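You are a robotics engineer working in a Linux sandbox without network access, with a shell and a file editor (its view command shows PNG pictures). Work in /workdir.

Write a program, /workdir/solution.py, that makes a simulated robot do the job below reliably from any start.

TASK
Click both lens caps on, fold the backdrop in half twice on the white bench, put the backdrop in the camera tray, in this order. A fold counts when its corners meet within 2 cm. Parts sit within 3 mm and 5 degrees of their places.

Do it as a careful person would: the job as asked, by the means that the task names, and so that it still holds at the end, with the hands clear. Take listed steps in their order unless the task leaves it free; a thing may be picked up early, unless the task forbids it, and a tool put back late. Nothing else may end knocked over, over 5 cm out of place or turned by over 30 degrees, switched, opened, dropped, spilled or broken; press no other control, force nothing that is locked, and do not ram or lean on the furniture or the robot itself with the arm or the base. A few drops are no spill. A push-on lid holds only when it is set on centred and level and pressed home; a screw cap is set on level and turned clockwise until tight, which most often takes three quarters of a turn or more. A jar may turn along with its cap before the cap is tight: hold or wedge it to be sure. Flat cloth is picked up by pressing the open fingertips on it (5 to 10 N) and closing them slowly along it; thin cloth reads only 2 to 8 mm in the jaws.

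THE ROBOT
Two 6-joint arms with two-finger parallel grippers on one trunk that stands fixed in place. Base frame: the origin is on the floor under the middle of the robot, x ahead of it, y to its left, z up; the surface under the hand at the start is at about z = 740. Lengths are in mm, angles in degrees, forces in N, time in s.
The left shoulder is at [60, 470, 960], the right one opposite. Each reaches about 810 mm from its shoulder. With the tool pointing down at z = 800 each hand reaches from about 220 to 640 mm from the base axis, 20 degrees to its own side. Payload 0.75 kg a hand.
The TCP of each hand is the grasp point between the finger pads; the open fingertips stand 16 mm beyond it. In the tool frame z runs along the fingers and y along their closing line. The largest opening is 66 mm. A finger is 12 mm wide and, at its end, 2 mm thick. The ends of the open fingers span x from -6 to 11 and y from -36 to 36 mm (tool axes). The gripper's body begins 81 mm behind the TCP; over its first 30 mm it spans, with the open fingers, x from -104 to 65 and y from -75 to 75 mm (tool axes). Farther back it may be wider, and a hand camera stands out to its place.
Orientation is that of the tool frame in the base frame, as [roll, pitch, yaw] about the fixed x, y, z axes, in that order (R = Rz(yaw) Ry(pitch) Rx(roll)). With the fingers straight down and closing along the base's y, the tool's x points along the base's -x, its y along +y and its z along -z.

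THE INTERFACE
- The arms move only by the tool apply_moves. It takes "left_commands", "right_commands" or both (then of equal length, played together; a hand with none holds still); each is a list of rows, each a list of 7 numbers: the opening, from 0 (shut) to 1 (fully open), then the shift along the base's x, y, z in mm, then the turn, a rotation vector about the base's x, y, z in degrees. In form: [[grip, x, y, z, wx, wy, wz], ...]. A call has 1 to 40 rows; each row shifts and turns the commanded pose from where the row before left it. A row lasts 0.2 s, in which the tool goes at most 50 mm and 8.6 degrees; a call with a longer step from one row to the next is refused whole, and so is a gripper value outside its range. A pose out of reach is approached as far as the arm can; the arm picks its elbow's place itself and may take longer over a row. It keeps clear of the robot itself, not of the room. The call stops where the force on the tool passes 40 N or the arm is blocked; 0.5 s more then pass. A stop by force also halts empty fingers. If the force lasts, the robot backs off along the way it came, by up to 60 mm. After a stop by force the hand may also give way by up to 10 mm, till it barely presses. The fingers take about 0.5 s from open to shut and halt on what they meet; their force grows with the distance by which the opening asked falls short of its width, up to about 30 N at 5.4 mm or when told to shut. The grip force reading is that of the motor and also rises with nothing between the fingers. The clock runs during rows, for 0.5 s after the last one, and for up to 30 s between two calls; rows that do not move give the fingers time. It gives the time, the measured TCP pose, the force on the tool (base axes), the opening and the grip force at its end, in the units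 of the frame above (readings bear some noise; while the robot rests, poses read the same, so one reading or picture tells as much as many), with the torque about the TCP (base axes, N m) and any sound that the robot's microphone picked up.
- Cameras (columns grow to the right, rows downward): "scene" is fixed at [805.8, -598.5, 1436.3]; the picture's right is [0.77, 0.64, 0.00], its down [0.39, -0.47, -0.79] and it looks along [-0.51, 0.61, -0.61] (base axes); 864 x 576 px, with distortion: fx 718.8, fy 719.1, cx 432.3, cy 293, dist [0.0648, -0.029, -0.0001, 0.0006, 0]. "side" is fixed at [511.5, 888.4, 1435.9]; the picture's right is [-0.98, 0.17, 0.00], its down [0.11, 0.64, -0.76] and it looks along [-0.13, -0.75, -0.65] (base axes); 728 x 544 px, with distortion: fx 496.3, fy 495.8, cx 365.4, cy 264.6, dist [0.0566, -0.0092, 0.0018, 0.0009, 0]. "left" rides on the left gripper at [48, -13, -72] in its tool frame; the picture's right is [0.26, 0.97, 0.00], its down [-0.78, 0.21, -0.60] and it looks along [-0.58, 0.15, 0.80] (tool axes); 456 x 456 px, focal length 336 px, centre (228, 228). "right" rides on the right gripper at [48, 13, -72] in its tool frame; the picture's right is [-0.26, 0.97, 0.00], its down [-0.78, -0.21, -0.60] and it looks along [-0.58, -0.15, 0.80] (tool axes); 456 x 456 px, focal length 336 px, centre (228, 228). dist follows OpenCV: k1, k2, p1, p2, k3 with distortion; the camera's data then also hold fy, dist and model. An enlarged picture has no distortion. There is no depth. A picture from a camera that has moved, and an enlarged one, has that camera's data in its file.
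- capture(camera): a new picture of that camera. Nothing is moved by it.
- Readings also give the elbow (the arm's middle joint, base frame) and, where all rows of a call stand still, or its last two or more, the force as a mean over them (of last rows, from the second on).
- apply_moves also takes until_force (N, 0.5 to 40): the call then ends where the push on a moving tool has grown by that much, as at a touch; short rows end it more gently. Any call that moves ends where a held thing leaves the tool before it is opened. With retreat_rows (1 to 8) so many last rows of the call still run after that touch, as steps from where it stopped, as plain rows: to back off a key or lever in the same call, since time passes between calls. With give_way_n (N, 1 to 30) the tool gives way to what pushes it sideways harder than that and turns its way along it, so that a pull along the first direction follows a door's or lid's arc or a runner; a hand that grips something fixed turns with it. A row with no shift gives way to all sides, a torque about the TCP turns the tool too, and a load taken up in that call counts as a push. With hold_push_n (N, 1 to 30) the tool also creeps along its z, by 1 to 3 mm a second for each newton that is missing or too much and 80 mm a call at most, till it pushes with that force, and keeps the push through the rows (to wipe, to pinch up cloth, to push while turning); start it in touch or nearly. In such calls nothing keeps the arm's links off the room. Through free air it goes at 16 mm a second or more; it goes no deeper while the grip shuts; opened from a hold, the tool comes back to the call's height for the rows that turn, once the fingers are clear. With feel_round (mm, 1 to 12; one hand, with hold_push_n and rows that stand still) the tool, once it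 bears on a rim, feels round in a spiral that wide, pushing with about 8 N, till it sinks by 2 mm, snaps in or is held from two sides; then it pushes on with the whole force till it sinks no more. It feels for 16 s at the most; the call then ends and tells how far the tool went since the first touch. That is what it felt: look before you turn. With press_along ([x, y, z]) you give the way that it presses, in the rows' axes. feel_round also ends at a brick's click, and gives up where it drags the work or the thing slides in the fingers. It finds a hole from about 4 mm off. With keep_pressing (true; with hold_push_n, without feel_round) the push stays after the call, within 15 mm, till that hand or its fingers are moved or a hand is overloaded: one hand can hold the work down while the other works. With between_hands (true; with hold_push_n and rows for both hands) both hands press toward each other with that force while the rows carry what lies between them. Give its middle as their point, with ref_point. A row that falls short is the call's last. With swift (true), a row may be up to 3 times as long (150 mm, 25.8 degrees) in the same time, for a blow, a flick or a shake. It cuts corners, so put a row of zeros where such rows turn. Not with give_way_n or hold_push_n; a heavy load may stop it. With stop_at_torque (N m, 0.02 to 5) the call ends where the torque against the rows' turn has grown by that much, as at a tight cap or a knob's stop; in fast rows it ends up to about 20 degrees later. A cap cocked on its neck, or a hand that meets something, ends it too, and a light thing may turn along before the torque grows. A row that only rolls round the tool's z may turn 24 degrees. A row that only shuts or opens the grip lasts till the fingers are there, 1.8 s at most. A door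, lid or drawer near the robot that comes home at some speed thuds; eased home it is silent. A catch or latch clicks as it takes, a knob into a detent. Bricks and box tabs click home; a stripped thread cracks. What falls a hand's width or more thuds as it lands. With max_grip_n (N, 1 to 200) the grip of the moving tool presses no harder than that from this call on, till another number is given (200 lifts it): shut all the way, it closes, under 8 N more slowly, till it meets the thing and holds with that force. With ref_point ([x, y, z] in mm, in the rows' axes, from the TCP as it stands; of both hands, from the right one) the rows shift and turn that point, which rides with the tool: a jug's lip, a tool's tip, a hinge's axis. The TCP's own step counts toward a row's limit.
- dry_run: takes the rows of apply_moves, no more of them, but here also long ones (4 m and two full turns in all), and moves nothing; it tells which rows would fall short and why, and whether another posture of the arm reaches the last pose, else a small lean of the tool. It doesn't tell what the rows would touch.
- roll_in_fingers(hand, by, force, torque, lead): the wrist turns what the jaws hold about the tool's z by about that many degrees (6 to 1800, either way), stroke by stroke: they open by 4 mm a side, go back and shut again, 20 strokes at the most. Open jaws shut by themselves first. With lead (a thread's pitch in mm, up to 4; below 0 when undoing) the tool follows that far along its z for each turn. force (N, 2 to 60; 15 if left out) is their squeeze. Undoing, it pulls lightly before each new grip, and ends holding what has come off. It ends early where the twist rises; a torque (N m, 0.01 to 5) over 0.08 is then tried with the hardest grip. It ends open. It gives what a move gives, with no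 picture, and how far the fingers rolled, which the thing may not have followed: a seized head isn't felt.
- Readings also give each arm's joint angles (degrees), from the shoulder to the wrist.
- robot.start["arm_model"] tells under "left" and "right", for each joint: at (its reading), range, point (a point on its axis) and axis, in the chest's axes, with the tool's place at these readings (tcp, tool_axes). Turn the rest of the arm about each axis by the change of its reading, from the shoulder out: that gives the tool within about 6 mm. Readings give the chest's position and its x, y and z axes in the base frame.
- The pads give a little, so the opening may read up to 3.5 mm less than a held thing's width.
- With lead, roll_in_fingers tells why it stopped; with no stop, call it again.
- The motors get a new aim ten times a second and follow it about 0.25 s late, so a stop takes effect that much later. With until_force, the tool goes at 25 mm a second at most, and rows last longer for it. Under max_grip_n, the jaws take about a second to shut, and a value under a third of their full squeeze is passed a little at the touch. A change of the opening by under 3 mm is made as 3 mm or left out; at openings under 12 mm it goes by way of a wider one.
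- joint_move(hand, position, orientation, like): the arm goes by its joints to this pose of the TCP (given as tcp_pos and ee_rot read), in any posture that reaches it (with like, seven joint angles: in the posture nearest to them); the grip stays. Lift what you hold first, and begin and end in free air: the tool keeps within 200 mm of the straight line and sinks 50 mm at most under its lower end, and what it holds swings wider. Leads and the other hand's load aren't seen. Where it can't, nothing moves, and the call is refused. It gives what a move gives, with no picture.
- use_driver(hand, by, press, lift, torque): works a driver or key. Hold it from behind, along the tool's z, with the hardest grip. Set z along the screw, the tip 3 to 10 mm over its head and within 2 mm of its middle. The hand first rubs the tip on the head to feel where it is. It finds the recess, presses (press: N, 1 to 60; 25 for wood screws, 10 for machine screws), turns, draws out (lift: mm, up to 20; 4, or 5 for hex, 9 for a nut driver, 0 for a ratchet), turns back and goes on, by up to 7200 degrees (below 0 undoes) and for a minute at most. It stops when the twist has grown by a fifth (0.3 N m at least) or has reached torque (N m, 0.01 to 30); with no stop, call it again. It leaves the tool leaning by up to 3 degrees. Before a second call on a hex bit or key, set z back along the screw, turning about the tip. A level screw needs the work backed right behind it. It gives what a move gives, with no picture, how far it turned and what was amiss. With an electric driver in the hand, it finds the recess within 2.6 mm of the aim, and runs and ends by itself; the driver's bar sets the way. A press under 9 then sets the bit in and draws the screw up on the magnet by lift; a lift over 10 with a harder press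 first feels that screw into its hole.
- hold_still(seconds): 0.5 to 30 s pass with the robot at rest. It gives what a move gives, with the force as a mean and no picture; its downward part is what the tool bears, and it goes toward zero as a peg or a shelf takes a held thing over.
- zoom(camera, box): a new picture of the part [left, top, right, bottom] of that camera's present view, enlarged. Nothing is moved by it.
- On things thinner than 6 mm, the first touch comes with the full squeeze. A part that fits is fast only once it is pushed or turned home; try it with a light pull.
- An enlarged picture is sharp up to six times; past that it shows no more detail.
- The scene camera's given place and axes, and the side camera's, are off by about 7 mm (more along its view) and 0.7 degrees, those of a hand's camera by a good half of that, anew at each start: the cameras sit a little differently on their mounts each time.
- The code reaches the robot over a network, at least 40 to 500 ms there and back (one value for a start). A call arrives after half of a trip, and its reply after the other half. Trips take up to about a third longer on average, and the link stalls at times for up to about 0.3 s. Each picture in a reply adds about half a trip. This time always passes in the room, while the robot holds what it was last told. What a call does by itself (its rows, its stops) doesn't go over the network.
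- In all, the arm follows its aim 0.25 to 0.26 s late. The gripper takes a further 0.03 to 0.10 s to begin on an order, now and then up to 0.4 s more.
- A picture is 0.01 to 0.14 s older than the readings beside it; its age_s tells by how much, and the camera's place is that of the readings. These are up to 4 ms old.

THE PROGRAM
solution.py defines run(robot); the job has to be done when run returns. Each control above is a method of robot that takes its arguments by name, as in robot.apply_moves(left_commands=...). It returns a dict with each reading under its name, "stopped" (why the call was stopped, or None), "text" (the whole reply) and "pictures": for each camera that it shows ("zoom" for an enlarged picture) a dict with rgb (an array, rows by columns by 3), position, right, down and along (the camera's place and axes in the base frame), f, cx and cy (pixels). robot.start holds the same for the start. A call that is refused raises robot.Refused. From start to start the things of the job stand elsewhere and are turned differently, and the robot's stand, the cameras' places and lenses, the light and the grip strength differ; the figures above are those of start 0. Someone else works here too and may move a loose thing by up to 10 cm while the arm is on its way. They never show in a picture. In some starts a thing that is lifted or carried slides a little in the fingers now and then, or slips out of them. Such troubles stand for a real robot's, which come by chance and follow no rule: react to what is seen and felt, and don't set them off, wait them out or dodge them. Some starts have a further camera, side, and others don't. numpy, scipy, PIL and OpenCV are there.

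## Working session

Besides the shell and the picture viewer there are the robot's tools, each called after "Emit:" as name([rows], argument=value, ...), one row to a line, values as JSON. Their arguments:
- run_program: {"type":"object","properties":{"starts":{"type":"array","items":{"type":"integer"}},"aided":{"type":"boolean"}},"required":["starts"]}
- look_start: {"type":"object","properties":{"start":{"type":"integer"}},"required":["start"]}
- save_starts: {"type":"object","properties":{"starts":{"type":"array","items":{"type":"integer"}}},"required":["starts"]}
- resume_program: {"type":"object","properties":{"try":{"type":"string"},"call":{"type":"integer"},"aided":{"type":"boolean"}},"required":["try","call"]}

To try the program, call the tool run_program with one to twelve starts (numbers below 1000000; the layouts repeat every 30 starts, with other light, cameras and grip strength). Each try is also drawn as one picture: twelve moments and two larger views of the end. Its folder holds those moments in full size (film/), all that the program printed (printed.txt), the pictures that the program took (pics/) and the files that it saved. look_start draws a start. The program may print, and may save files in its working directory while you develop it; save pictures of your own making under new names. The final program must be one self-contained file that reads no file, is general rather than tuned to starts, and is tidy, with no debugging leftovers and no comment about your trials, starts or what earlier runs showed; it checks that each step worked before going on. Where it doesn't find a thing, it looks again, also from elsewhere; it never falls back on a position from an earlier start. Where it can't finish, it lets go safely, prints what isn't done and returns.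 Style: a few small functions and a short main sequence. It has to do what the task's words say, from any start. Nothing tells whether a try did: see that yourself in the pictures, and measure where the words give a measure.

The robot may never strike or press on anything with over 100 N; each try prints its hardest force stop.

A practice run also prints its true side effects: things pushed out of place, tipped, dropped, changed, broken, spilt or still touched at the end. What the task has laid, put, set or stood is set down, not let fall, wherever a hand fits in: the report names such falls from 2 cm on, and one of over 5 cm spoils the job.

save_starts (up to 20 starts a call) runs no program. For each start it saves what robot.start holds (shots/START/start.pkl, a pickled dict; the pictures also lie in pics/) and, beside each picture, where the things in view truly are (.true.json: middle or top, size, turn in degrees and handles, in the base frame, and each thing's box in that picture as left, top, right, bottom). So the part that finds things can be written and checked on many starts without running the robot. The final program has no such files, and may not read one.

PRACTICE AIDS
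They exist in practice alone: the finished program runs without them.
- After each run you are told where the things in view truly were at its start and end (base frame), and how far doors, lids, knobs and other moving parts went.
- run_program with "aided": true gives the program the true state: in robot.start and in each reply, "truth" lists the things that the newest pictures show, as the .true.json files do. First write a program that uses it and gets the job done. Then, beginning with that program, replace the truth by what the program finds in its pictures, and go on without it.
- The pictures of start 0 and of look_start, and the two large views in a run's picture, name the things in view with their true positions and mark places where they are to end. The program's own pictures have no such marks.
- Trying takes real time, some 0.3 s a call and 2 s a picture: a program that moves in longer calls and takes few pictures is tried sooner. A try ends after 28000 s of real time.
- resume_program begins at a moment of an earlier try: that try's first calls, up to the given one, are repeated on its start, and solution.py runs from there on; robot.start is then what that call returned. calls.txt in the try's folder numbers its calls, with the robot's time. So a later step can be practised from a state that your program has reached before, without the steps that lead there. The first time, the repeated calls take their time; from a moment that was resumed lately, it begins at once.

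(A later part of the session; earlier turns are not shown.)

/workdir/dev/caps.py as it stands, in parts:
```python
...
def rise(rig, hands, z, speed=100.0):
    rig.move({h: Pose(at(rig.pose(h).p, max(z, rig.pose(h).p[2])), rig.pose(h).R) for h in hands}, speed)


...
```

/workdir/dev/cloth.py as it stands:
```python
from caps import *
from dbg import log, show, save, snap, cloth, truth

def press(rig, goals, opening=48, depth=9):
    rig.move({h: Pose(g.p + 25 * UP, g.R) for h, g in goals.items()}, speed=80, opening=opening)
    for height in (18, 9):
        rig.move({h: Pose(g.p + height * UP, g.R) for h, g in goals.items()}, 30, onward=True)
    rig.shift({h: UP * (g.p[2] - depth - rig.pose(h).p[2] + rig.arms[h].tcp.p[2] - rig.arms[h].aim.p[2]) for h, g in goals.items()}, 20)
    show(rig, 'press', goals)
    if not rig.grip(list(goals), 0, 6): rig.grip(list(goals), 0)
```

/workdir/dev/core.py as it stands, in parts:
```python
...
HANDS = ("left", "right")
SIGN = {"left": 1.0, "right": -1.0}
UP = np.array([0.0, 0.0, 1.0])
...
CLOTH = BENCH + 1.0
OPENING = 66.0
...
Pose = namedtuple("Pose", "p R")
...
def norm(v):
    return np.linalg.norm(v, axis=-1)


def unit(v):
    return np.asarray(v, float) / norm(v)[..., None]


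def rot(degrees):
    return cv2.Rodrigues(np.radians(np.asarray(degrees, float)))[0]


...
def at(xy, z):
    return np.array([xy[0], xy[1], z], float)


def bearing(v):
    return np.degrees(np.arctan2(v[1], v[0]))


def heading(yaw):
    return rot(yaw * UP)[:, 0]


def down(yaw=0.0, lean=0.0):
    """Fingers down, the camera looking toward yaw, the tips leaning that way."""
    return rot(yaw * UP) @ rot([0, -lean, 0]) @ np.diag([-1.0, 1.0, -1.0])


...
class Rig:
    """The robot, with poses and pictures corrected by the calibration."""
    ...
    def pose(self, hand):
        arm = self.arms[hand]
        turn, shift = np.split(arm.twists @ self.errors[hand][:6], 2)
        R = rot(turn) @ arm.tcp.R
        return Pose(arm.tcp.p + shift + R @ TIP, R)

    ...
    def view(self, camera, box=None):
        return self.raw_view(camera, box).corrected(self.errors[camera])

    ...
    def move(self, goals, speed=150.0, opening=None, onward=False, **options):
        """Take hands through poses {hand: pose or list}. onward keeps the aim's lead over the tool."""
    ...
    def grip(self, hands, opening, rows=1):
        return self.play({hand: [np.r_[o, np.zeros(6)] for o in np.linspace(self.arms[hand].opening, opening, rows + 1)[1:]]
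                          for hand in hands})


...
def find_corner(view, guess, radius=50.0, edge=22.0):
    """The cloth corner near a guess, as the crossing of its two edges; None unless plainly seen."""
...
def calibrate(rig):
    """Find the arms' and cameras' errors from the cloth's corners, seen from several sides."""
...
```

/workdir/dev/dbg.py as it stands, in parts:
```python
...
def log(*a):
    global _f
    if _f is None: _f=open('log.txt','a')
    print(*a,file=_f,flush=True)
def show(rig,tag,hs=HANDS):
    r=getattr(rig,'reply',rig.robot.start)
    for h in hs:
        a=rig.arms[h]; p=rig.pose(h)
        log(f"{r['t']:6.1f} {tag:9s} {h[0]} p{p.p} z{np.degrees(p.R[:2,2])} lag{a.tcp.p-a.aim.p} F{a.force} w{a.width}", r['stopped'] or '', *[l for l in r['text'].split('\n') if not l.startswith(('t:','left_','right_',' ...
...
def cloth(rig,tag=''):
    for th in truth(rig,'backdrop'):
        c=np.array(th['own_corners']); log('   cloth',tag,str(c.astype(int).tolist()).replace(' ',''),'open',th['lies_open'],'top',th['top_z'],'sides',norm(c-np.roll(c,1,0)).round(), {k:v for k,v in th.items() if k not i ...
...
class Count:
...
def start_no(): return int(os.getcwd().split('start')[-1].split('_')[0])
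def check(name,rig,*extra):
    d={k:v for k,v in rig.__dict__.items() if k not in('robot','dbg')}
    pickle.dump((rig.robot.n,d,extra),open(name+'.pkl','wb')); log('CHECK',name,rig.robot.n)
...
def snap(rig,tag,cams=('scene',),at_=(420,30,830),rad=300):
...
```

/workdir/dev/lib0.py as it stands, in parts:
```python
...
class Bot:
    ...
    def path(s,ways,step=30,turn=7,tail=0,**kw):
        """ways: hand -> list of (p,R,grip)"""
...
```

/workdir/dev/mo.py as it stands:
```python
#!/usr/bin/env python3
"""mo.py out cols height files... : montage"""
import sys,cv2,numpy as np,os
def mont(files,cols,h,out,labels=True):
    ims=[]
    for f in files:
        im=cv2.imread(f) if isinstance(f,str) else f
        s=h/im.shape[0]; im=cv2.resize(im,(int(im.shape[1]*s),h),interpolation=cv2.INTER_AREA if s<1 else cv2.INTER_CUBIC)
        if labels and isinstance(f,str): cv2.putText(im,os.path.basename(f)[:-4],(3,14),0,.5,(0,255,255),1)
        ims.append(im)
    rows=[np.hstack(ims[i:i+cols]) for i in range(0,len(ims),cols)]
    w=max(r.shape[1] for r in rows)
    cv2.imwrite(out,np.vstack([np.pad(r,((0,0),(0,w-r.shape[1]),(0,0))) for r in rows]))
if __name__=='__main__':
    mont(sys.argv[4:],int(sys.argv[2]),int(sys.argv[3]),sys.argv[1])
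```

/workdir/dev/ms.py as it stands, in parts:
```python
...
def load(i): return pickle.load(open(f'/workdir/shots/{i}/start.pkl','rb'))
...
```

View /workdir/dev/o.png

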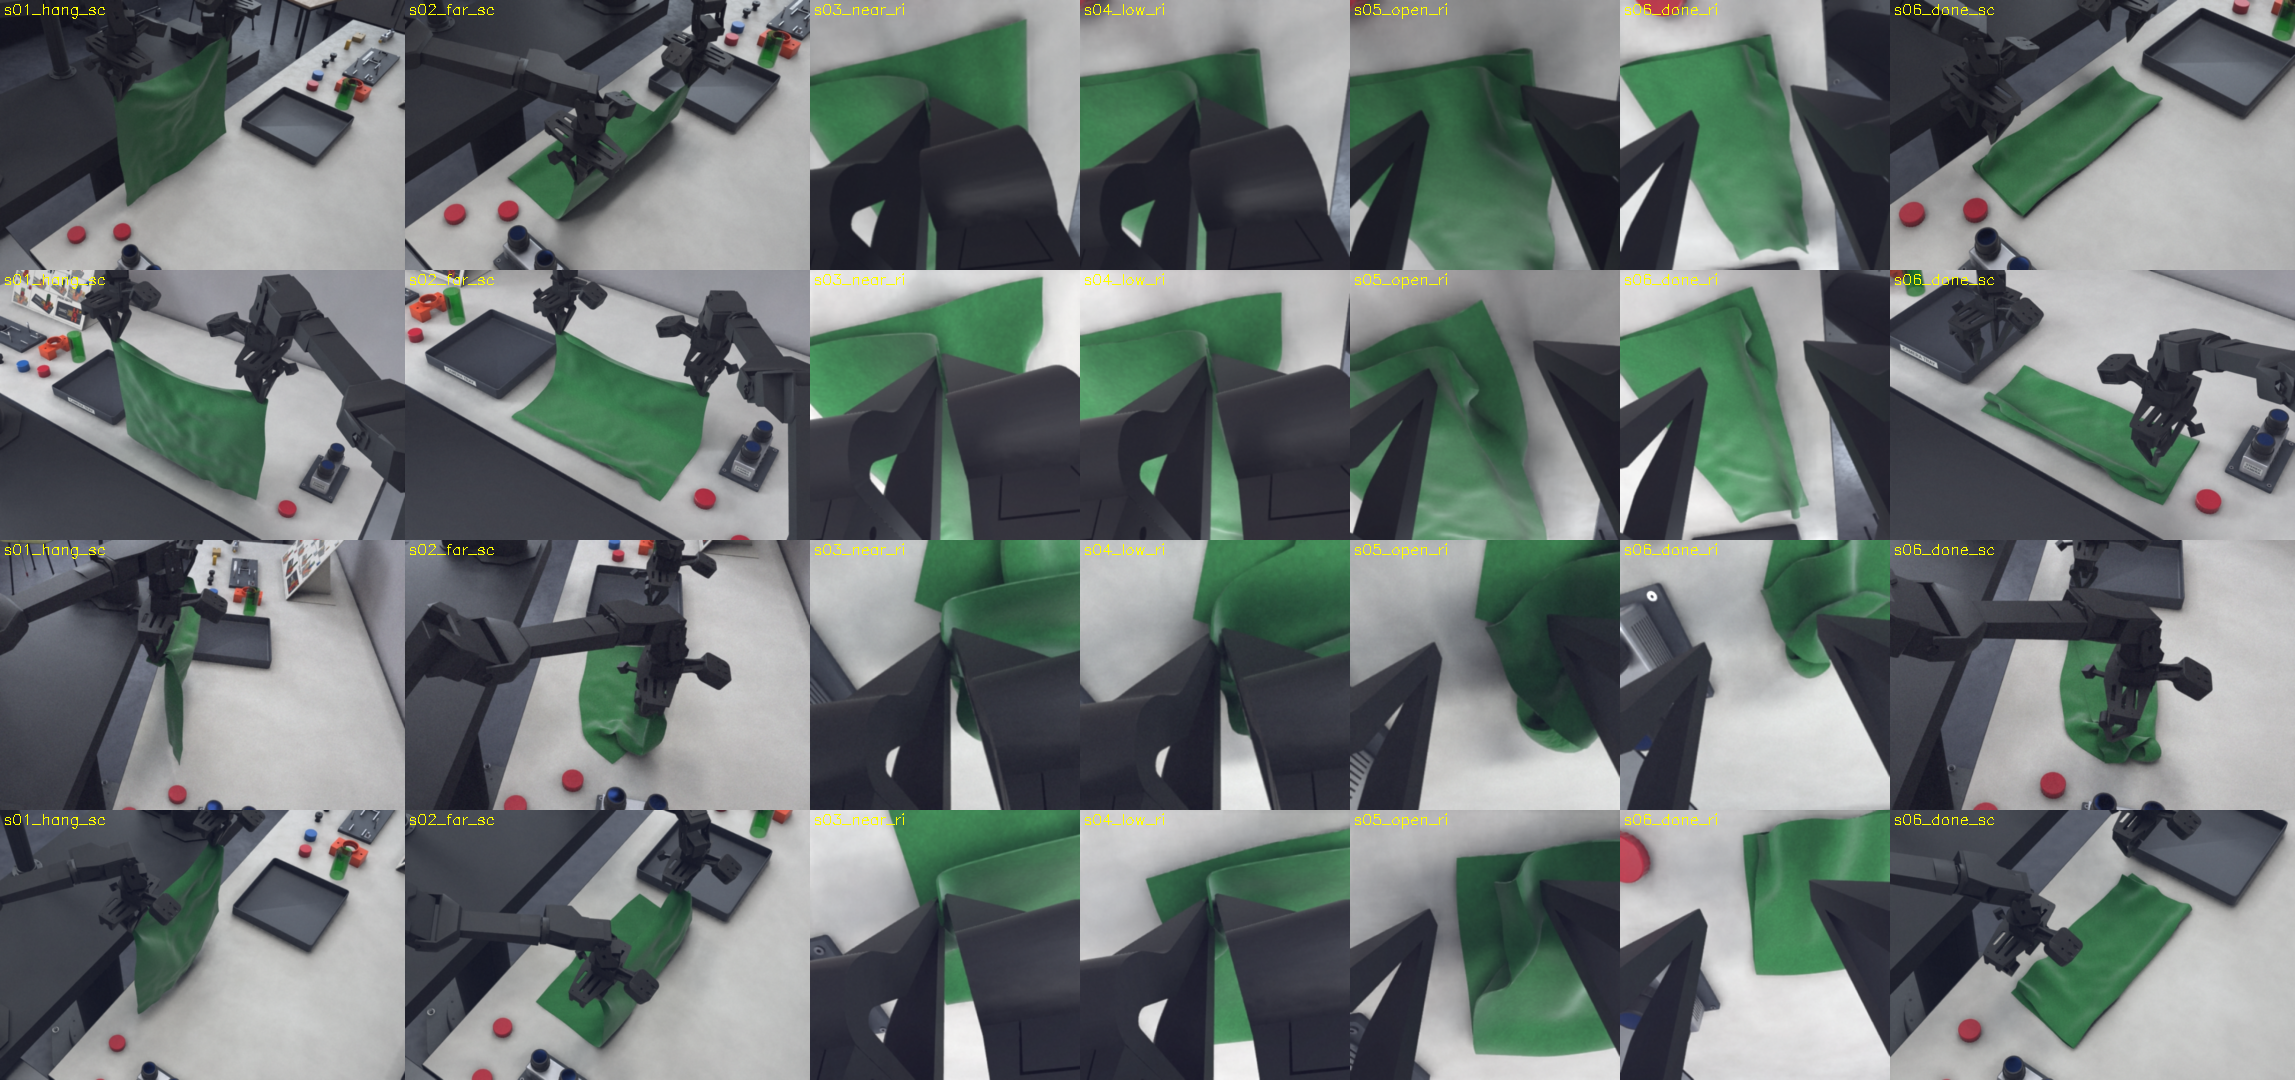

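```bash
cd /workdir
cat > solution.py <<'EOF'
import sys; sys.path.insert(0,'/workdir/dev')
from dbg import *
from cloth import *
VAR={2:(48,9),4:(48,16),7:(62,9),10:(62,16),13:(40,12),17:(54,12)}
def run(robot):
    op2,depth=VAR[start_no()]; log(op2,depth)
    rig=Rig(Count(robot)); cs=calibrate(rig); check('cal',rig,cs)
    cor=dict(left=cs[0],right=cs[1]); span=42; op=span+6
    def gp(h,c):
        s=SIGN[h]; b=bearing(c.out); top=heading(b+s*135); side=heading(b-s*135)
        return Pose(c.p+(span-op/2)*side+15*top,down(bearing(top)))
    rig.move({h:Pose(gp(h,c).p+80*UP,gp(h,c).R) for h,c in cor.items()},opening=OPENING)
    cor={h:find_corner(rig.view(h),c) or c for h,c in cor.items()}
    g={h:gp(h,c) for h,c in cor.items()}
    press(rig,g,op); show(rig,'shut')
    rig.move({h:Pose(v.p+80*UP,v.R) for h,v in g.items()},speed=80); show(rig,'up'); cloth(rig)
    def P(x,z,w=190,lean=0): return {h:Pose(np.array([x,25+SIGN[h]*w,740+z]),rot([0,-lean,0])@down(-90*SIGN[h])) for h in HANDS}
    rig.move(P(520,300,170),speed=150); rig.move(P(650,340,192,25),speed=100); show(rig,'hang'); snap(rig,'hang',('scene',),(520,20,900),330)
    rig.move(P(520,170,190,10),speed=100); cloth(rig)
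    rig.move(P(380,60),speed=100); cloth(rig)
    rig.move(P(320,30),speed=60); show(rig,'low'); cloth(rig)
    rig.grip(HANDS,50,2); cloth(rig)
    rise(rig,HANDS,900); snap(rig,'flat',('scene',),(450,20,760),300)
    T=cloth(rig); check('flat',rig)
    side={'left':unit(at(T[0]-T[3],0)),'right':unit(at(T[1]-T[2],0))}; far=dict(left=T[3],right=T[2])
    g={}
    for h in HANDS:
        inw=rot(90*SIGN[h]*UP)@side[h]
        g[h]=Pose(at(far[h],CLOTH)+170*side[h]+16*inw,down(bearing(inw)))
    rig.move({h:Pose(v.p+80*UP,v.R) for h,v in g.items()})
    press(rig,g,op2,depth); show(rig,'shut'); log('   off',*[rig.pose(h).p-g[h].p for h in HANDS]); snap(rig,'shut',HANDS)
    rig.move({h:Pose(v.p+80*UP,v.R) for h,v in g.items()},speed=80); show(rig,'up'); cloth(rig)
    rig.move(P(470,200,188),speed=80); show(rig,'hang'); snap(rig,'hang2',('scene',)+HANDS,(450,20,850),300)
    rig.move(P(390,100,188),speed=80); cloth(rig)
    rig.move(P(320,30,188),speed=60); rig.move(P(295,15,188),speed=40); show(rig,'low'); cloth(rig)
    rig.grip(HANDS,30,2); cloth(rig)
    rise(rig,HANDS,860); snap(rig,'fold1',('scene',)+HANDS,(400,20,760),260)
    T=cloth(rig); log('RES',op2,depth,T[0]-T[3],T[1]-T[2]); check('fold1',rig)
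EOF
```

```text
(no output)
```

Emit:
run_program(starts=[2,4,7,10,13,17], aided=true)

```text
start 2: the program ran to its end; ended at 85 s after 58 calls; force stops 1, the hardest at 43 N; side effects: none; picture: runs/014_start2/film.png
truly, at the start (base frame, mm): lens cap middle [368.0, -241.0, 747.0], turned -97.0 degrees; lens cap middle [296.0, -319.0, 747.0], turned -55.0 degrees; backdrop middle [495.0, 29.0, 751.0], its own corners [[350.0, 154.0, 741.0], [403.0, -125.0, 741.0], [639.0, -96.0, 741.0], [592.0, 188.0, 741.0]], 53% lying open; white bench top [595.0, 470.0, 740.0], turned -90.0 degrees; backdrop tray top [465.0, 405.0, 744.0], turned -90.0 degrees; camera tray middle [465.0, 405.0, 757.0], turned -90.0 degrees
truly, at the end (base frame, mm): lens cap middle [368.0, -241.0, 747.0], turned -97.0 degrees; lens cap middle [296.0, -319.0, 747.0], turned -55.0 degrees; backdrop middle [356.0, 15.0, 743.0], its own corners [[395.0, 229.0, 743.0], [420.0, -169.0, 741.0], [458.0, -184.0, 741.0], [442.0, 218.0, 741.0]], 58% lying open; white bench top [595.0, 470.0, 740.0], turned -90.0 degrees; backdrop tray top [465.0, 405.0, 744.0], turned -90.0 degrees; camera tray middle [465.0, 405.0, 757.0], turned -90.0 degrees

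start 4: the program ran to its end; ended at 87 s after 58 calls; force stops 1, the hardest at 40 N; side effects: none; picture: runs/014_start4/film.png
truly, at the start (base frame, mm): lens cap middle [350.0, -252.0, 747.0], turned -69.0 degrees; lens cap middle [290.0, -349.0, 747.0], turned -94.0 degrees; backdrop middle [495.0, 29.0, 751.0], its own corners [[350.0, 154.0, 741.0], [403.0, -125.0, 741.0], [639.0, -96.0, 741.0], [592.0, 188.0, 741.0]], 53% lying open; white bench top [595.0, 470.0, 740.0], turned -90.0 degrees; backdrop tray top [465.0, 405.0, 744.0], turned -90.0 degrees; camera tray middle [465.0, 405.0, 757.0], turned -90.0 degrees
truly, at the end (base frame, mm): lens cap middle [350.0, -252.0, 747.0], turned -69.0 degrees; lens cap middle [290.0, -349.0, 747.0], turned -94.0 degrees; backdrop middle [410.0, 104.0, 749.0], its own corners [[411.0, 262.0, 764.0], [364.0, 10.0, 752.0], [575.0, -50.0, 741.0], [404.0, 220.0, 741.0]], 52% lying open; white bench top [595.0, 470.0, 740.0], turned -90.0 degrees; backdrop tray top [465.0, 405.0, 744.0], turned -90.0 degrees; camera tray middle [465.0, 405.0, 757.0], turned -90.0 degrees

start 7: the program ran to its end; ended at 97 s after 58 calls; force stops 1, the hardest at 46 N; side effects: none; picture: runs/014_start7/film.png
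truly, at the start (base frame, mm): lens cap middle [380.0, -228.0, 747.0], turned -55.0 degrees; lens cap middle [288.0, -302.0, 747.0], turned -90.0 degrees; backdrop middle [495.0, 29.0, 751.0], its own corners [[350.0, 154.0, 741.0], [403.0, -125.0, 741.0], [639.0, -96.0, 741.0], [592.0, 188.0, 741.0]], 53% lying open; white bench top [595.0, 470.0, 740.0], turned -90.0 degrees; backdrop tray top [465.0, 405.0, 744.0], turned -90.0 degrees; camera tray middle [465.0, 405.0, 757.0], turned -90.0 degrees
truly, at the end (base frame, mm): lens cap middle [319.0, -236.0, 747.0], turned -63.0 degrees; lens cap middle [288.0, -302.0, 747.0], turned -90.0 degrees; backdrop middle [354.0, 25.0, 743.0], its own corners [[421.0, 233.0, 741.0], [405.0, -149.0, 750.0], [434.0, -182.0, 741.0], [451.0, 214.0, 741.0]], 57% lying open; white bench top [595.0, 470.0, 740.0], turned -90.0 degrees; backdrop tray top [465.0, 405.0, 744.0], turned -90.0 degrees; camera tray middle [465.0, 405.0, 757.0], turned -90.0 degrees

start 10: the program ran to its end; ended at 98 s after 58 calls; force stops 1, the hardest at 47 N; side effects: none; picture: runs/014_start10/film.png
truly, at the start (base frame, mm): lens cap middle [332.0, -256.0, 747.0], turned -95.0 degrees; lens cap middle [372.0, -370.0, 747.0], turned -89.0 degrees; backdrop middle [495.0, 29.0, 751.0], its own corners [[350.0, 154.0, 741.0], [403.0, -125.0, 741.0], [639.0, -96.0, 741.0], [592.0, 188.0, 741.0]], 53% lying open; white bench top [595.0, 470.0, 740.0], turned -90.0 degrees; backdrop tray top [465.0, 405.0, 744.0], turned -90.0 degrees
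truly, at the end (base frame, mm): lens cap middle [332.0, -256.0, 747.0], turned -95.0 degrees; lens cap middle [372.0, -370.0, 747.0], turned -89.0 degrees; backdrop middle [359.0, 13.0, 743.0], its own corners [[431.0, 224.0, 742.0], [405.0, -158.0, 748.0], [429.0, -192.0, 741.0], [443.0, 206.0, 743.0]], 52% lying open; white bench top [595.0, 470.0, 740.0], turned -90.0 degrees; backdrop tray top [465.0, 405.0, 744.0], turned -90.0 degrees; camera tray middle [465.0, 405.0, 757.0], turned -90.0 degrees

start 13: the program ran to its end; ended at 70 s after 58 calls; force stops 1, the hardest at 42 N; side effects: none; picture: runs/014_start13/film.png
truly, at the start (base frame, mm): lens cap middle [357.0, -236.0, 747.0], turned -69.0 degrees; lens cap middle [336.0, -313.0, 747.0], turned -108.0 degrees; backdrop middle [495.0, 29.0, 751.0], its own corners [[350.0, 154.0, 741.0], [403.0, -125.0, 741.0], [639.0, -96.0, 741.0], [592.0, 188.0, 741.0]], 53% lying open; white bench top [595.0, 470.0, 740.0], turned -90.0 degrees; backdrop tray top [465.0, 405.0, 744.0], turned -90.0 degrees; camera tray middle [465.0, 405.0, 757.0], turned -90.0 degrees
truly, at the end (base frame, mm): lens cap middle [347.0, -237.0, 747.0], turned -55.0 degrees; lens cap middle [336.0, -313.0, 747.0], turned -108.0 degrees; backdrop middle [375.0, -94.0, 752.0], its own corners [[216.0, -46.0, 713.0], [384.0, -196.0, 746.0], [387.0, -237.0, 741.0], [498.0, 96.0, 741.0]], 49% lying open; white bench top [595.0, 470.0, 740.0], turned -90.0 degrees; backdrop tray top [465.0, 405.0, 744.0], turned -90.0 degrees; camera tray middle [465.0, 405.0, 757.0], turned -90.0 degrees

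start 17: the program ran to its end; ended at 91 s after 58 calls; force stops 1, the hardest at 47 N; side effects: none; picture: runs/014_start17/film.png
truly, at the start (base frame, mm): lens cap middle [319.0, -245.0, 747.0], turned -89.0 degrees; lens cap middle [333.0, -362.0, 747.0], turned -90.0 degrees; backdrop middle [495.0, 29.0, 751.0], its own corners [[350.0, 154.0, 741.0], [403.0, -125.0, 741.0], [639.0, -96.0, 741.0], [592.0, 188.0, 741.0]], 53% lying open; white bench top [595.0, 470.0, 740.0], turned -90.0 degrees; backdrop tray top [465.0, 405.0, 744.0], turned -90.0 degrees; camera tray middle [465.0, 405.0, 757.0], turned -90.0 degrees
truly, at the end (base frame, mm): lens cap middle [319.0, -245.0, 747.0], turned -89.0 degrees; lens cap middle [333.0, -362.0, 747.0], turned -90.0 degrees; backdrop middle [367.0, 18.0, 743.0], its own corners [[444.0, 221.0, 744.0], [421.0, -171.0, 742.0], [440.0, -188.0, 742.0], [458.0, 206.0, 742.0]], 53% lying open; white bench top [595.0, 470.0, 740.0], turned -90.0 degrees; backdrop tray top [465.0, 405.0, 744.0], turned -90.0 degrees; camera tray middle [465.0, 405.0, 757.0], turned -90.0 degrees
```

```bash
cd /workdir && cat runs/014_start2/log.txt | cut -c1-170 | tail -n +7; for s in 4 7 10 13 17; do echo; grep -E " up  |cloth (flat|hang)|  off|RES|stopped" runs/014_start$s/log.txt | cut -c1-130; done; python3 dev/mo.py dev/o.png 6 300 $(for s in 2 7 10; do for n in s01_hang_sc s02_flat_sc s03_shut_ri s04_hang2_sc s05_fold1_ri s05_fold1_sc; do echo runs/014_start$s/$n.png; done; done)
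```

```text
  37.6 up        l p[370.  149.8 806.1] z[-2.2  1.5] lag[ -7.9   5.8 -14.6] F[-1.9  0.5 -5.4] w2.4 
  37.6 up        r p[ 416.5 -109.8  800.8] z[-3.  -1.7] lag[ -7.   -7.9 -19.8] F[-1.9 -1.7 -5.5] w2.4 
   cloth  [[360,162,805],[414,-128,798],[643,-99,741],[599,194,741]] open 0.58 top 820.0 sides [249. 295. 238. 296.] 
  41.0 hang      l p[498.  187.3 997.5] z[0.6 0.8] lag[-145.2  -29.9  -81.6] F[-15.5   9.   -7.1] w2.4  right hand out of reach, approached as far as the arm can: row 1 (
  41.0 hang      r p[ 497.2 -137.7  989.1] z[-1.1  0.2] lag[0. 0. 0.] F[-5.9 -3.4 -1. ] w2.4  right hand out of reach, approached as far as the arm can: row 1 (row 1: the
   cloth hang [[488,197,997],[492,-154,985],[614,-180,741],[597,214,741]] open 0.44 top 1011.0 sides [279. 351. 274. 394.] 
   cloth  [[362,195,828],[504,-174,890],[629,-189,741],[576,206,741]] open 0.58 top 904.0 sides [231. 400. 195. 399.] 
   cloth  [[238,189,742],[369,-184,789],[607,-160,741],[536,234,741]] open 0.86 top 804.0 sides [301. 398. 244. 400.] 
  49.3 low       l p[321.7 207.6 769.6] z[-0.6 -0.1] lag[-0.4 -2.5 -5.1] F[  5.7 -11.1  -4.1] w2.4  stops so far: 1, the hardest at 43 N
  49.3 low       r p[ 322.3 -164.   767.1] z[-0.4 -0.3] lag[ 3.   0.7 -2.9] F[ 6.8 11.9 -3. ] w2.4  stops so far: 1, the hardest at 43 N
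   cloth  [[313,220,768],[315,-182,765],[601,-162,741],[536,235,741]] open 0.82 top 783.0 sides [225. 402. 288. 402.] 
   cloth  [[293,204,762],[280,-184,744],[601,-162,741],[536,235,741]] open 0.93 top 777.0 sides [246. 389. 322. 402.] 
   cloth flat [[251,205,741],[280,-184,744],[601,-162,741],[536,235,741]] open 0.94 top 759.0 sides [287. 390. 322. 402.] 
   cloth  [[251,205,741],[280,-184,744],[601,-162,741],[536,235,741]] open 0.94 top 759.0 sides [287. 390. 322. 402.] 
CHECK flat 37
  60.8 press     l p[368.4 200.8 742.5] z[ 0.3 -0.4] lag[ 6.6  0.  10.5] F[-2.2  3.1 14.8] w47.5  stops so far: 1, the hardest at 43 N
  60.8 press     r p[ 430.  -158.1  743.9] z[0.  0.1] lag[ 5.3  0.9 11.8] F[-2.3 -3.3 10.2] w47.2  stops so far: 1, the hardest at 43 N
  68.6 shut      l p[368.7 198.7 742.5] z[ 0.5 -0.6] lag[ 6.9 -2.  10.4] F[-1.7  2.3 15.6] w6.8  stops so far: 1, the hardest at 43 N
  68.6 shut      r p[ 430.7 -156.8  743.5] z[0.3 0.3] lag[ 5.9  2.1 11.4] F[-2.5 -1.6 11. ] w2.4  stops so far: 1, the hardest at 43 N
   off [ 0.1 -2.6  1.5] [0.4 0.9 2.5]
   cloth shut [[253,205,743],[297,-190,741],[586,-158,741],[511,236,741]] open 0.87 top 758.0 sides [260. 397. 291. 401.] 
  70.9 up        l p[366.7 207.5 807. ] z[-0.9  1.8] lag[ -3.1   4.3 -14.1] F[-1.4  0.  -5.8] w1.9  stops so far: 1, the hardest at 43 N
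  70.9 up        r p[ 428.9 -160.6  805.4] z[-1.3 -1.1] lag[ -1.2  -2.2 -15.4] F[-2.3 -0.4 -4.9] w2.4  stops so far: 1, the hardest at 43 N
   cloth  [[273,209,741],[320,-183,741],[563,-161,741],[493,233,741]] open 0.72 top 818.0 sides [221. 395. 244. 400.] 
  73.5 hang      l p[472.1 215.2 938.7] z[0.1 1. ] lag[ 1.9 -0.6 -1.4] F[-11.9   5.8  -2.8] w1.9  stops so far: 1, the hardest at 43 N
  73.5 hang      r p[ 473.  -160.7  932.9] z[-0.7 -0.7] lag[ 3.1  2.8 -7.3] F[-7.2 -5.6 -4.5] w2.4  stops so far: 1, the hardest at 43 N
   cloth hang2 [[459,234,828],[469,-164,799],[471,-177,764],[486,221,794]] open 0.11 top 950.0 sides [ 45. 399.  37. 399.] 
   cloth  [[397,229,741],[424,-168,741],[463,-182,741],[443,219,741]] open 0.31 top 844.0 sides [ 47. 398.  41. 401.] 
  80.5 low       l p[301.4 212.6 757.3] z[ 0.2 -0.5] lag[6.7 0.7 2.2] F[ 4.2 -3.6  2.5] w1.9  stops so far: 1, the hardest at 43 N
  80.5 low       r p[ 299.8 -162.3  758.5] z[-0.   0.1] lag[5.2 0.4 3.5] F[ 3.8  5.5 -0.3] w2.4  stops so far: 1, the hardest at 43 N
   cloth  [[398,229,741],[420,-169,741],[458,-183,741],[443,218,741]] open 0.55 top 772.0 sides [ 46. 399.  40. 401.] 
   cloth  [[395,229,743],[420,-169,741],[458,-184,741],[442,218,741]] open 0.58 top 777.0 sides [ 48. 399.  41. 402.] 
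   cloth fold1 [[395,229,743],[420,-169,741],[458,-184,741],[442,218,741]] open 0.58 top 774.0 sides [ 48. 399.  41. 402.] 
   cloth  [[395,229,743],[420,-169,741],[458,-184,741],[442,218,741]] open 0.58 top 774.0 sides [ 48. 399.  41. 402.] 
RES 48 9 [-47.  11.   2.] [-38.  15.   0.]
CHECK fold1 58

  38.0 up        l p[357.7 144.9 807.2] z[-3.   1.3] lag[ -8.    7.6 -14.3] F[-0.9 -0.4 -5.7] w2.2 
  38.0 up        r p[ 408.4 -110.1  800.1] z[-2.8 -1.9] lag[ -7.2  -6.  -20.6] F[-1.8 -1.5 -5.7] w2.0 
   cloth hang [[501,201,1002],[498,-138,993],[615,-174,741],[595,220,741]] open 0.41 top 1018.0 sides [278. 339. 280. 395.] 
   cloth flat [[235,178,677],[344,-128,753],[601,-127,741],[487,256,741]] open 0.93 top 760.0 sides [271. 334. 257. 400.] 
  67.3 press     l p[335.1 184.4 741.5] z[ 1.6 -1.7] lag[0. 0. 0.] F[-1.4  0.2  5.2] w47.8 stopped in row 8 (left hand): the force
  67.3 press     r p[ 430.4 -109.9  744.8] z[0.1 0.6] lag[0. 0. 0.] F[ 0.9  1.4 -1.5] w47.0 stopped in row 8 (left hand): the forc
   off [ 6.2 -5.7  0.6] [-0.8  1.7  3.7]
  72.3 up        l p[323.8 193.5 810.6] z[-1.2  0.8] lag[ -4.    3.7 -10.8] F[-0.7 -0.8 -6.1] w2.5  stops so far: 1, the hardest a
  72.3 up        r p[ 425.4 -115.3  804.3] z[-1.5 -1.2] lag[ -5.1  -2.8 -16.7] F[-1.6 -1.3 -5.4] w0.0  stops so far: 1, the hardes
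   cloth hang2 [[523,231,821],[365,10,752],[571,-71,741],[448,228,792]] open 0.49 top 955.0 sides [ 80. 280. 222. 327.] 
RES 48 16 [ 7. 42. 23.] [-211.   60.   11.]

  43.3 up        l p[358.7 148.2 809.4] z[-2.8  1.4] lag[ -7.6   5.4 -12.3] F[ 0.6 -1.  -6.2] w2.4 
  43.3 up        r p[ 406.2 -108.7  798.9] z[-2.9 -1.9] lag[ -8.9  -7.6 -21.7] F[ 0.2  0.2 -5.6] w2.5 
   cloth hang [[501,197,1001],[497,-147,998],[614,-188,741],[595,208,741]] open 0.41 top 1017.0 sides [277. 344. 285. 396.] 
   cloth flat [[232,175,672],[270,-193,744],[594,-134,741],[485,248,741]] open 0.95 top 752.0 sides [272. 377. 329. 397.] 
   off [ 0.9 -3.8  1.1] [2.5 1.5 2.5]
  78.8 up        l p[323.1 188.4 808.3] z[-0.9  1.2] lag[ -2.3   2.5 -13.4] F[-0.2 -2.  -6.5] w2.7  stops so far: 1, the hardest a
  78.8 up        r p[ 418.5 -150.4  802.5] z[-1.8 -1.1] lag[ -4.7  -1.  -18.4] F[ 0.2  2.4 -5.5] w2.8  stops so far: 1, the hardes
   cloth hang2 [[471,234,810],[455,-149,794],[520,-175,795],[482,205,786]] open 0.14 top 956.0 sides [ 39. 384.  70. 382.] 
RES 62 9 [-30.  19.   0.] [-29.  33.   9.]

  42.0 up        l p[362.6 143.4 808.7] z[-3.2  1.4] lag[ -6.2   5.6 -12.7] F[-1.7  0.3 -6.3] w2.3 
  42.0 up        r p[ 408.  -111.2  800.1] z[-3.1 -1.8] lag[ -8.4  -8.8 -20.9] F[-1.4 -0.8 -5.9] w2.0 
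   cloth hang [[498,197,1005],[497,-138,999],[601,-194,741],[600,205,741]] open 0.41 top 1020.0 sides [283. 335. 284. 399.] 
   cloth flat [[241,178,674],[339,-126,752],[597,-131,741],[471,249,741]] open 0.9 top 760.0 sides [250. 329. 258. 400.] 
   off [ 4.  -6.4 -0.7] [ 2.4  2.3 -0.2]
  79.6 up        l p[311.4 187.3 806.2] z[-0.9  1.3] lag[ -1.5   3.8 -14.9] F[-1.   0.4 -6.6] w2.7  stops so far: 1, the hardest a
  79.6 up        r p[ 423.4 -115.3  799.2] z[-1.6 -1.3] lag[ -3.1  -3.5 -21.7] F[-1.4 -1.4 -5.1] w2.3  stops so far: 1, the hardes
   cloth hang2 [[477,227,795],[467,-157,776],[466,-180,767],[483,206,786]] open 0.09 top 953.0 sides [ 24. 385.  25. 387.] 
RES 62 16 [-12.  18.  -1.] [-24.  34.   7.]

  30.0 up        l p[367.2 143.2 807.2] z[-3.   1.3] lag[ -6.6   6.2 -14. ] F[-1.3  0.4 -6.1] w2.2 
  30.0 up        r p[ 412.9 -108.7  799.2] z[-3.4 -1.5] lag[ -7.7  -4.9 -21.4] F[ 2.6  2.2 -5.1] w2.0 
   cloth hang [[509,207,1021],[496,-137,986],[585,-170,741],[583,228,742]] open 0.34 top 1037.0 sides [289. 346. 263. 398.] 
   cloth flat [[230,190,666],[306,-131,747],[572,-143,741],[491,249,741]] open 0.92 top 761.0 sides [278. 340. 266. 400.] 
   off [-2.6  0.8  3.8] [7.4 7.1 1. ]
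  57.0 up        l p[326.2 194.9 819.9] z[-0.3 -0. ] lag[-1.9 -0.5 -1.6] F[-0.9  0.7 -5.9] w0.0  stops so far: 1, the hardest at 4
  57.0 up        r p[ 395.9 -126.2  805.8] z[-1.7 -1.5] lag[ -6.   -6.6 -14.8] F[-0.4 -0.8 -6. ] w2.0  stops so far: 1, the hardes
   cloth hang2 [[215,-49,721],[441,-194,803],[471,-238,785],[494,109,741]] open 0.46 top 946.0 sides [321. 281.  56. 351.] 
RES 40 12 [-282. -142.  -28.] [-3. 41.  5.]

  40.9 up        l p[354.  145.6 808.4] z[-3.   1.7] lag[ -8.5   7.3 -13.3] F[-2.5  1.8 -6.8] w2.3 
  40.9 up        r p[ 403.9 -112.9  800.1] z[-2.8 -2. ] lag[ -8.6  -7.3 -21.1] F[-1.6 -0.2 -6.5] w1.9 
   cloth hang [[502,196,999],[499,-136,998],[623,-181,741],[595,213,741]] open 0.41 top 1015.0 sides [275. 332. 289. 395.] 
   cloth flat [[204,152,691],[364,-166,754],[605,-128,741],[480,251,741]] open 0.88 top 759.0 sides [297. 362. 244. 399.] 
   off [ 2.4 -4.4  1.3] [3.3 3.  2.8]
  74.7 up        l p[326.  184.4 803.7] z[0.  1.7] lag[  0.6   5.1 -18. ] F[-0.3  1.2 -5.7] w2.7  stops so far: 1, the hardest at 
  74.7 up        r p[ 430.2 -140.9  802.7] z[-1.6 -1.4] lag[ -4.3  -1.  -18.4] F[-1.5 -0.5 -5.1] w2.3  stops so far: 1, the hardes
   cloth hang2 [[486,226,791],[482,-153,779],[480,-175,772],[493,209,781]] open 0.09 top 948.0 sides [ 21. 379.  23. 384.] 
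RES 54 12 [-14.  15.   2.] [-19.  17.   0.]
```

View /workdir/dev/o.png

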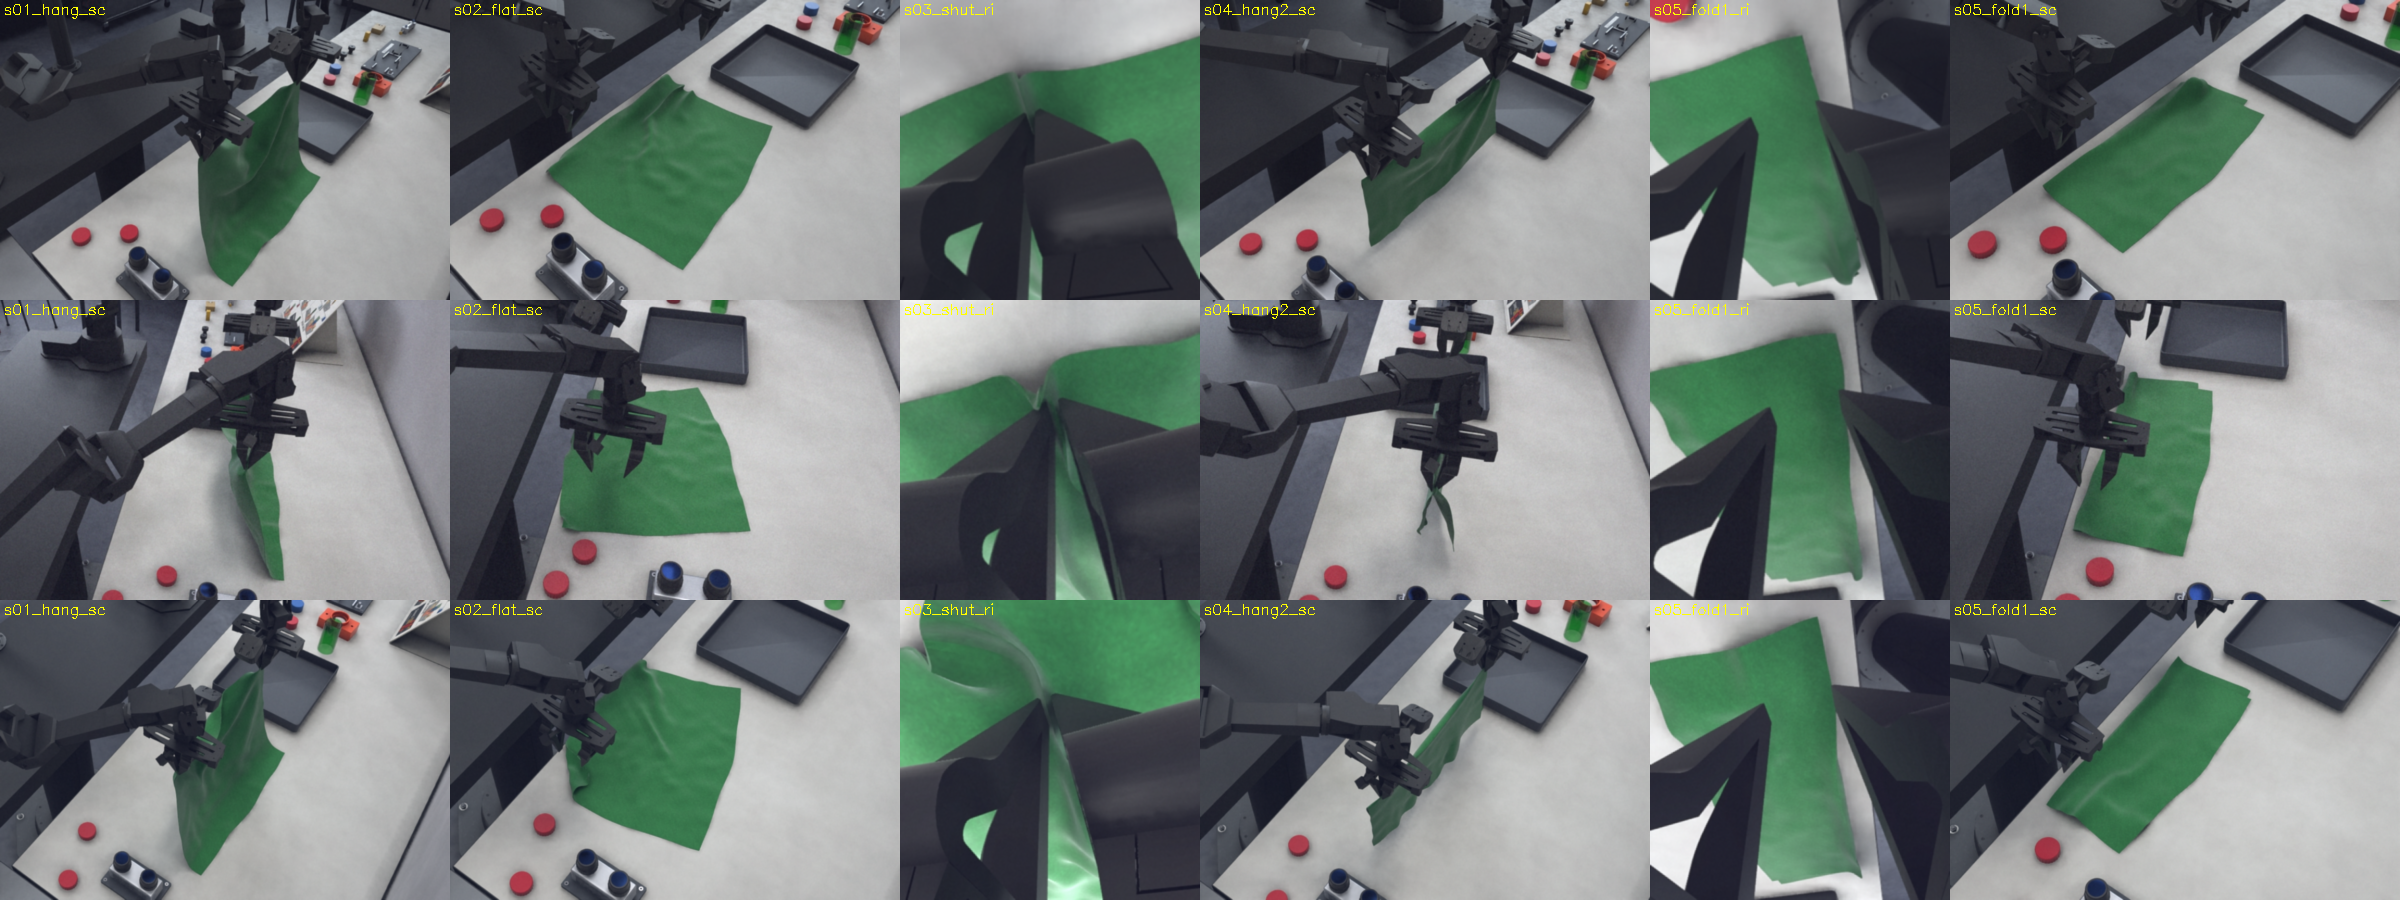

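```bash
cd /workdir && grep "out of reach" runs/014_start2/log.txt | head -1 | cut -c95-1500; python3 - <<'EOF'
import pickle,numpy as np
np.set_printoptions(precision=1,suppress=True)
for k in (0,5):
  s=pickle.load(open(f'/workdir/shots/{k}/start.pkl','rb'))
  m=s['arm_model']['left']
  print(s['chest position']); print(np.array(m['point'])); print(np.array(m['axis']).round(2).tolist()); print(m['tcp'])
  P=np.array(m['point']); print([round(np.linalg.norm(P[i]-P[i+1]),1) for i in range(6)], np.linalg.norm(P[5]-m['tcp']), np.linalg.norm(P[5]-P[3]))
import glob
print(set(tuple(np.round(pickle.load(open(f,'rb'))['chest position'])) for f in glob.glob('/workdir/shots/*/start.pkl')))
EOF
```

```text
.1] w2.4  right hand out of reach, approached as far as the arm can: row 1 (row 1: the arm is stretched; short by 15.0 mm and 2.0 degrees)
[-0.0, -0.0, 960.1]
[[ 60.  470.  -48. ]
 [ 60.  470.    0. ]
 [ 60.  470.    0. ]
 [142.3 367.1 276. ]
 [266.8 211.4 259.1]
 [329.1 133.6 250.7]
 [328.1 134.9 146. ]]
[[0.0, 0.0, -1.0], [0.78, 0.62, 0.0], [0.0, 0.0, 0.0], [0.78, 0.62, 0.0], [-0.62, 0.78, 0.08], [0.78, 0.62, 0.0], [0.01, -0.01, 1.0]]
[327.3, 136.0, 51.0]
[np.float64(48.0), np.float64(0.0), np.float64(305.8), np.float64(200.1), np.float64(100.0), np.float64(104.7)] 199.72253252950705 300.0942851838402
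[-0.1, -0.1, 960.0]
[[ 60.  470.  -48. ]
 [ 60.  470.    0. ]
 [ 60.  470.    0. ]
 [145.8 361.5 272.8]
 [269.9 204.6 272.7]
 [331.9 126.2 272.7]
 [331.  127.3 168. ]]
[[0.0, 0.0, -1.0], [0.78, 0.62, 0.0], [0.0, 0.0, 0.0], [0.78, 0.62, 0.0], [-0.62, 0.78, 0.0], [0.78, 0.62, 0.0], [0.01, -0.01, 1.0]]
[330.3, 128.3, 73.0]
[np.float64(48.0), np.float64(0.0), np.float64(305.9), np.float64(200.0), np.float64(100.0), np.float64(104.7)] 199.71745041432908 299.9988499977958
{(np.float64(-0.0), np.float64(-0.0), np.float64(960.0))}
```

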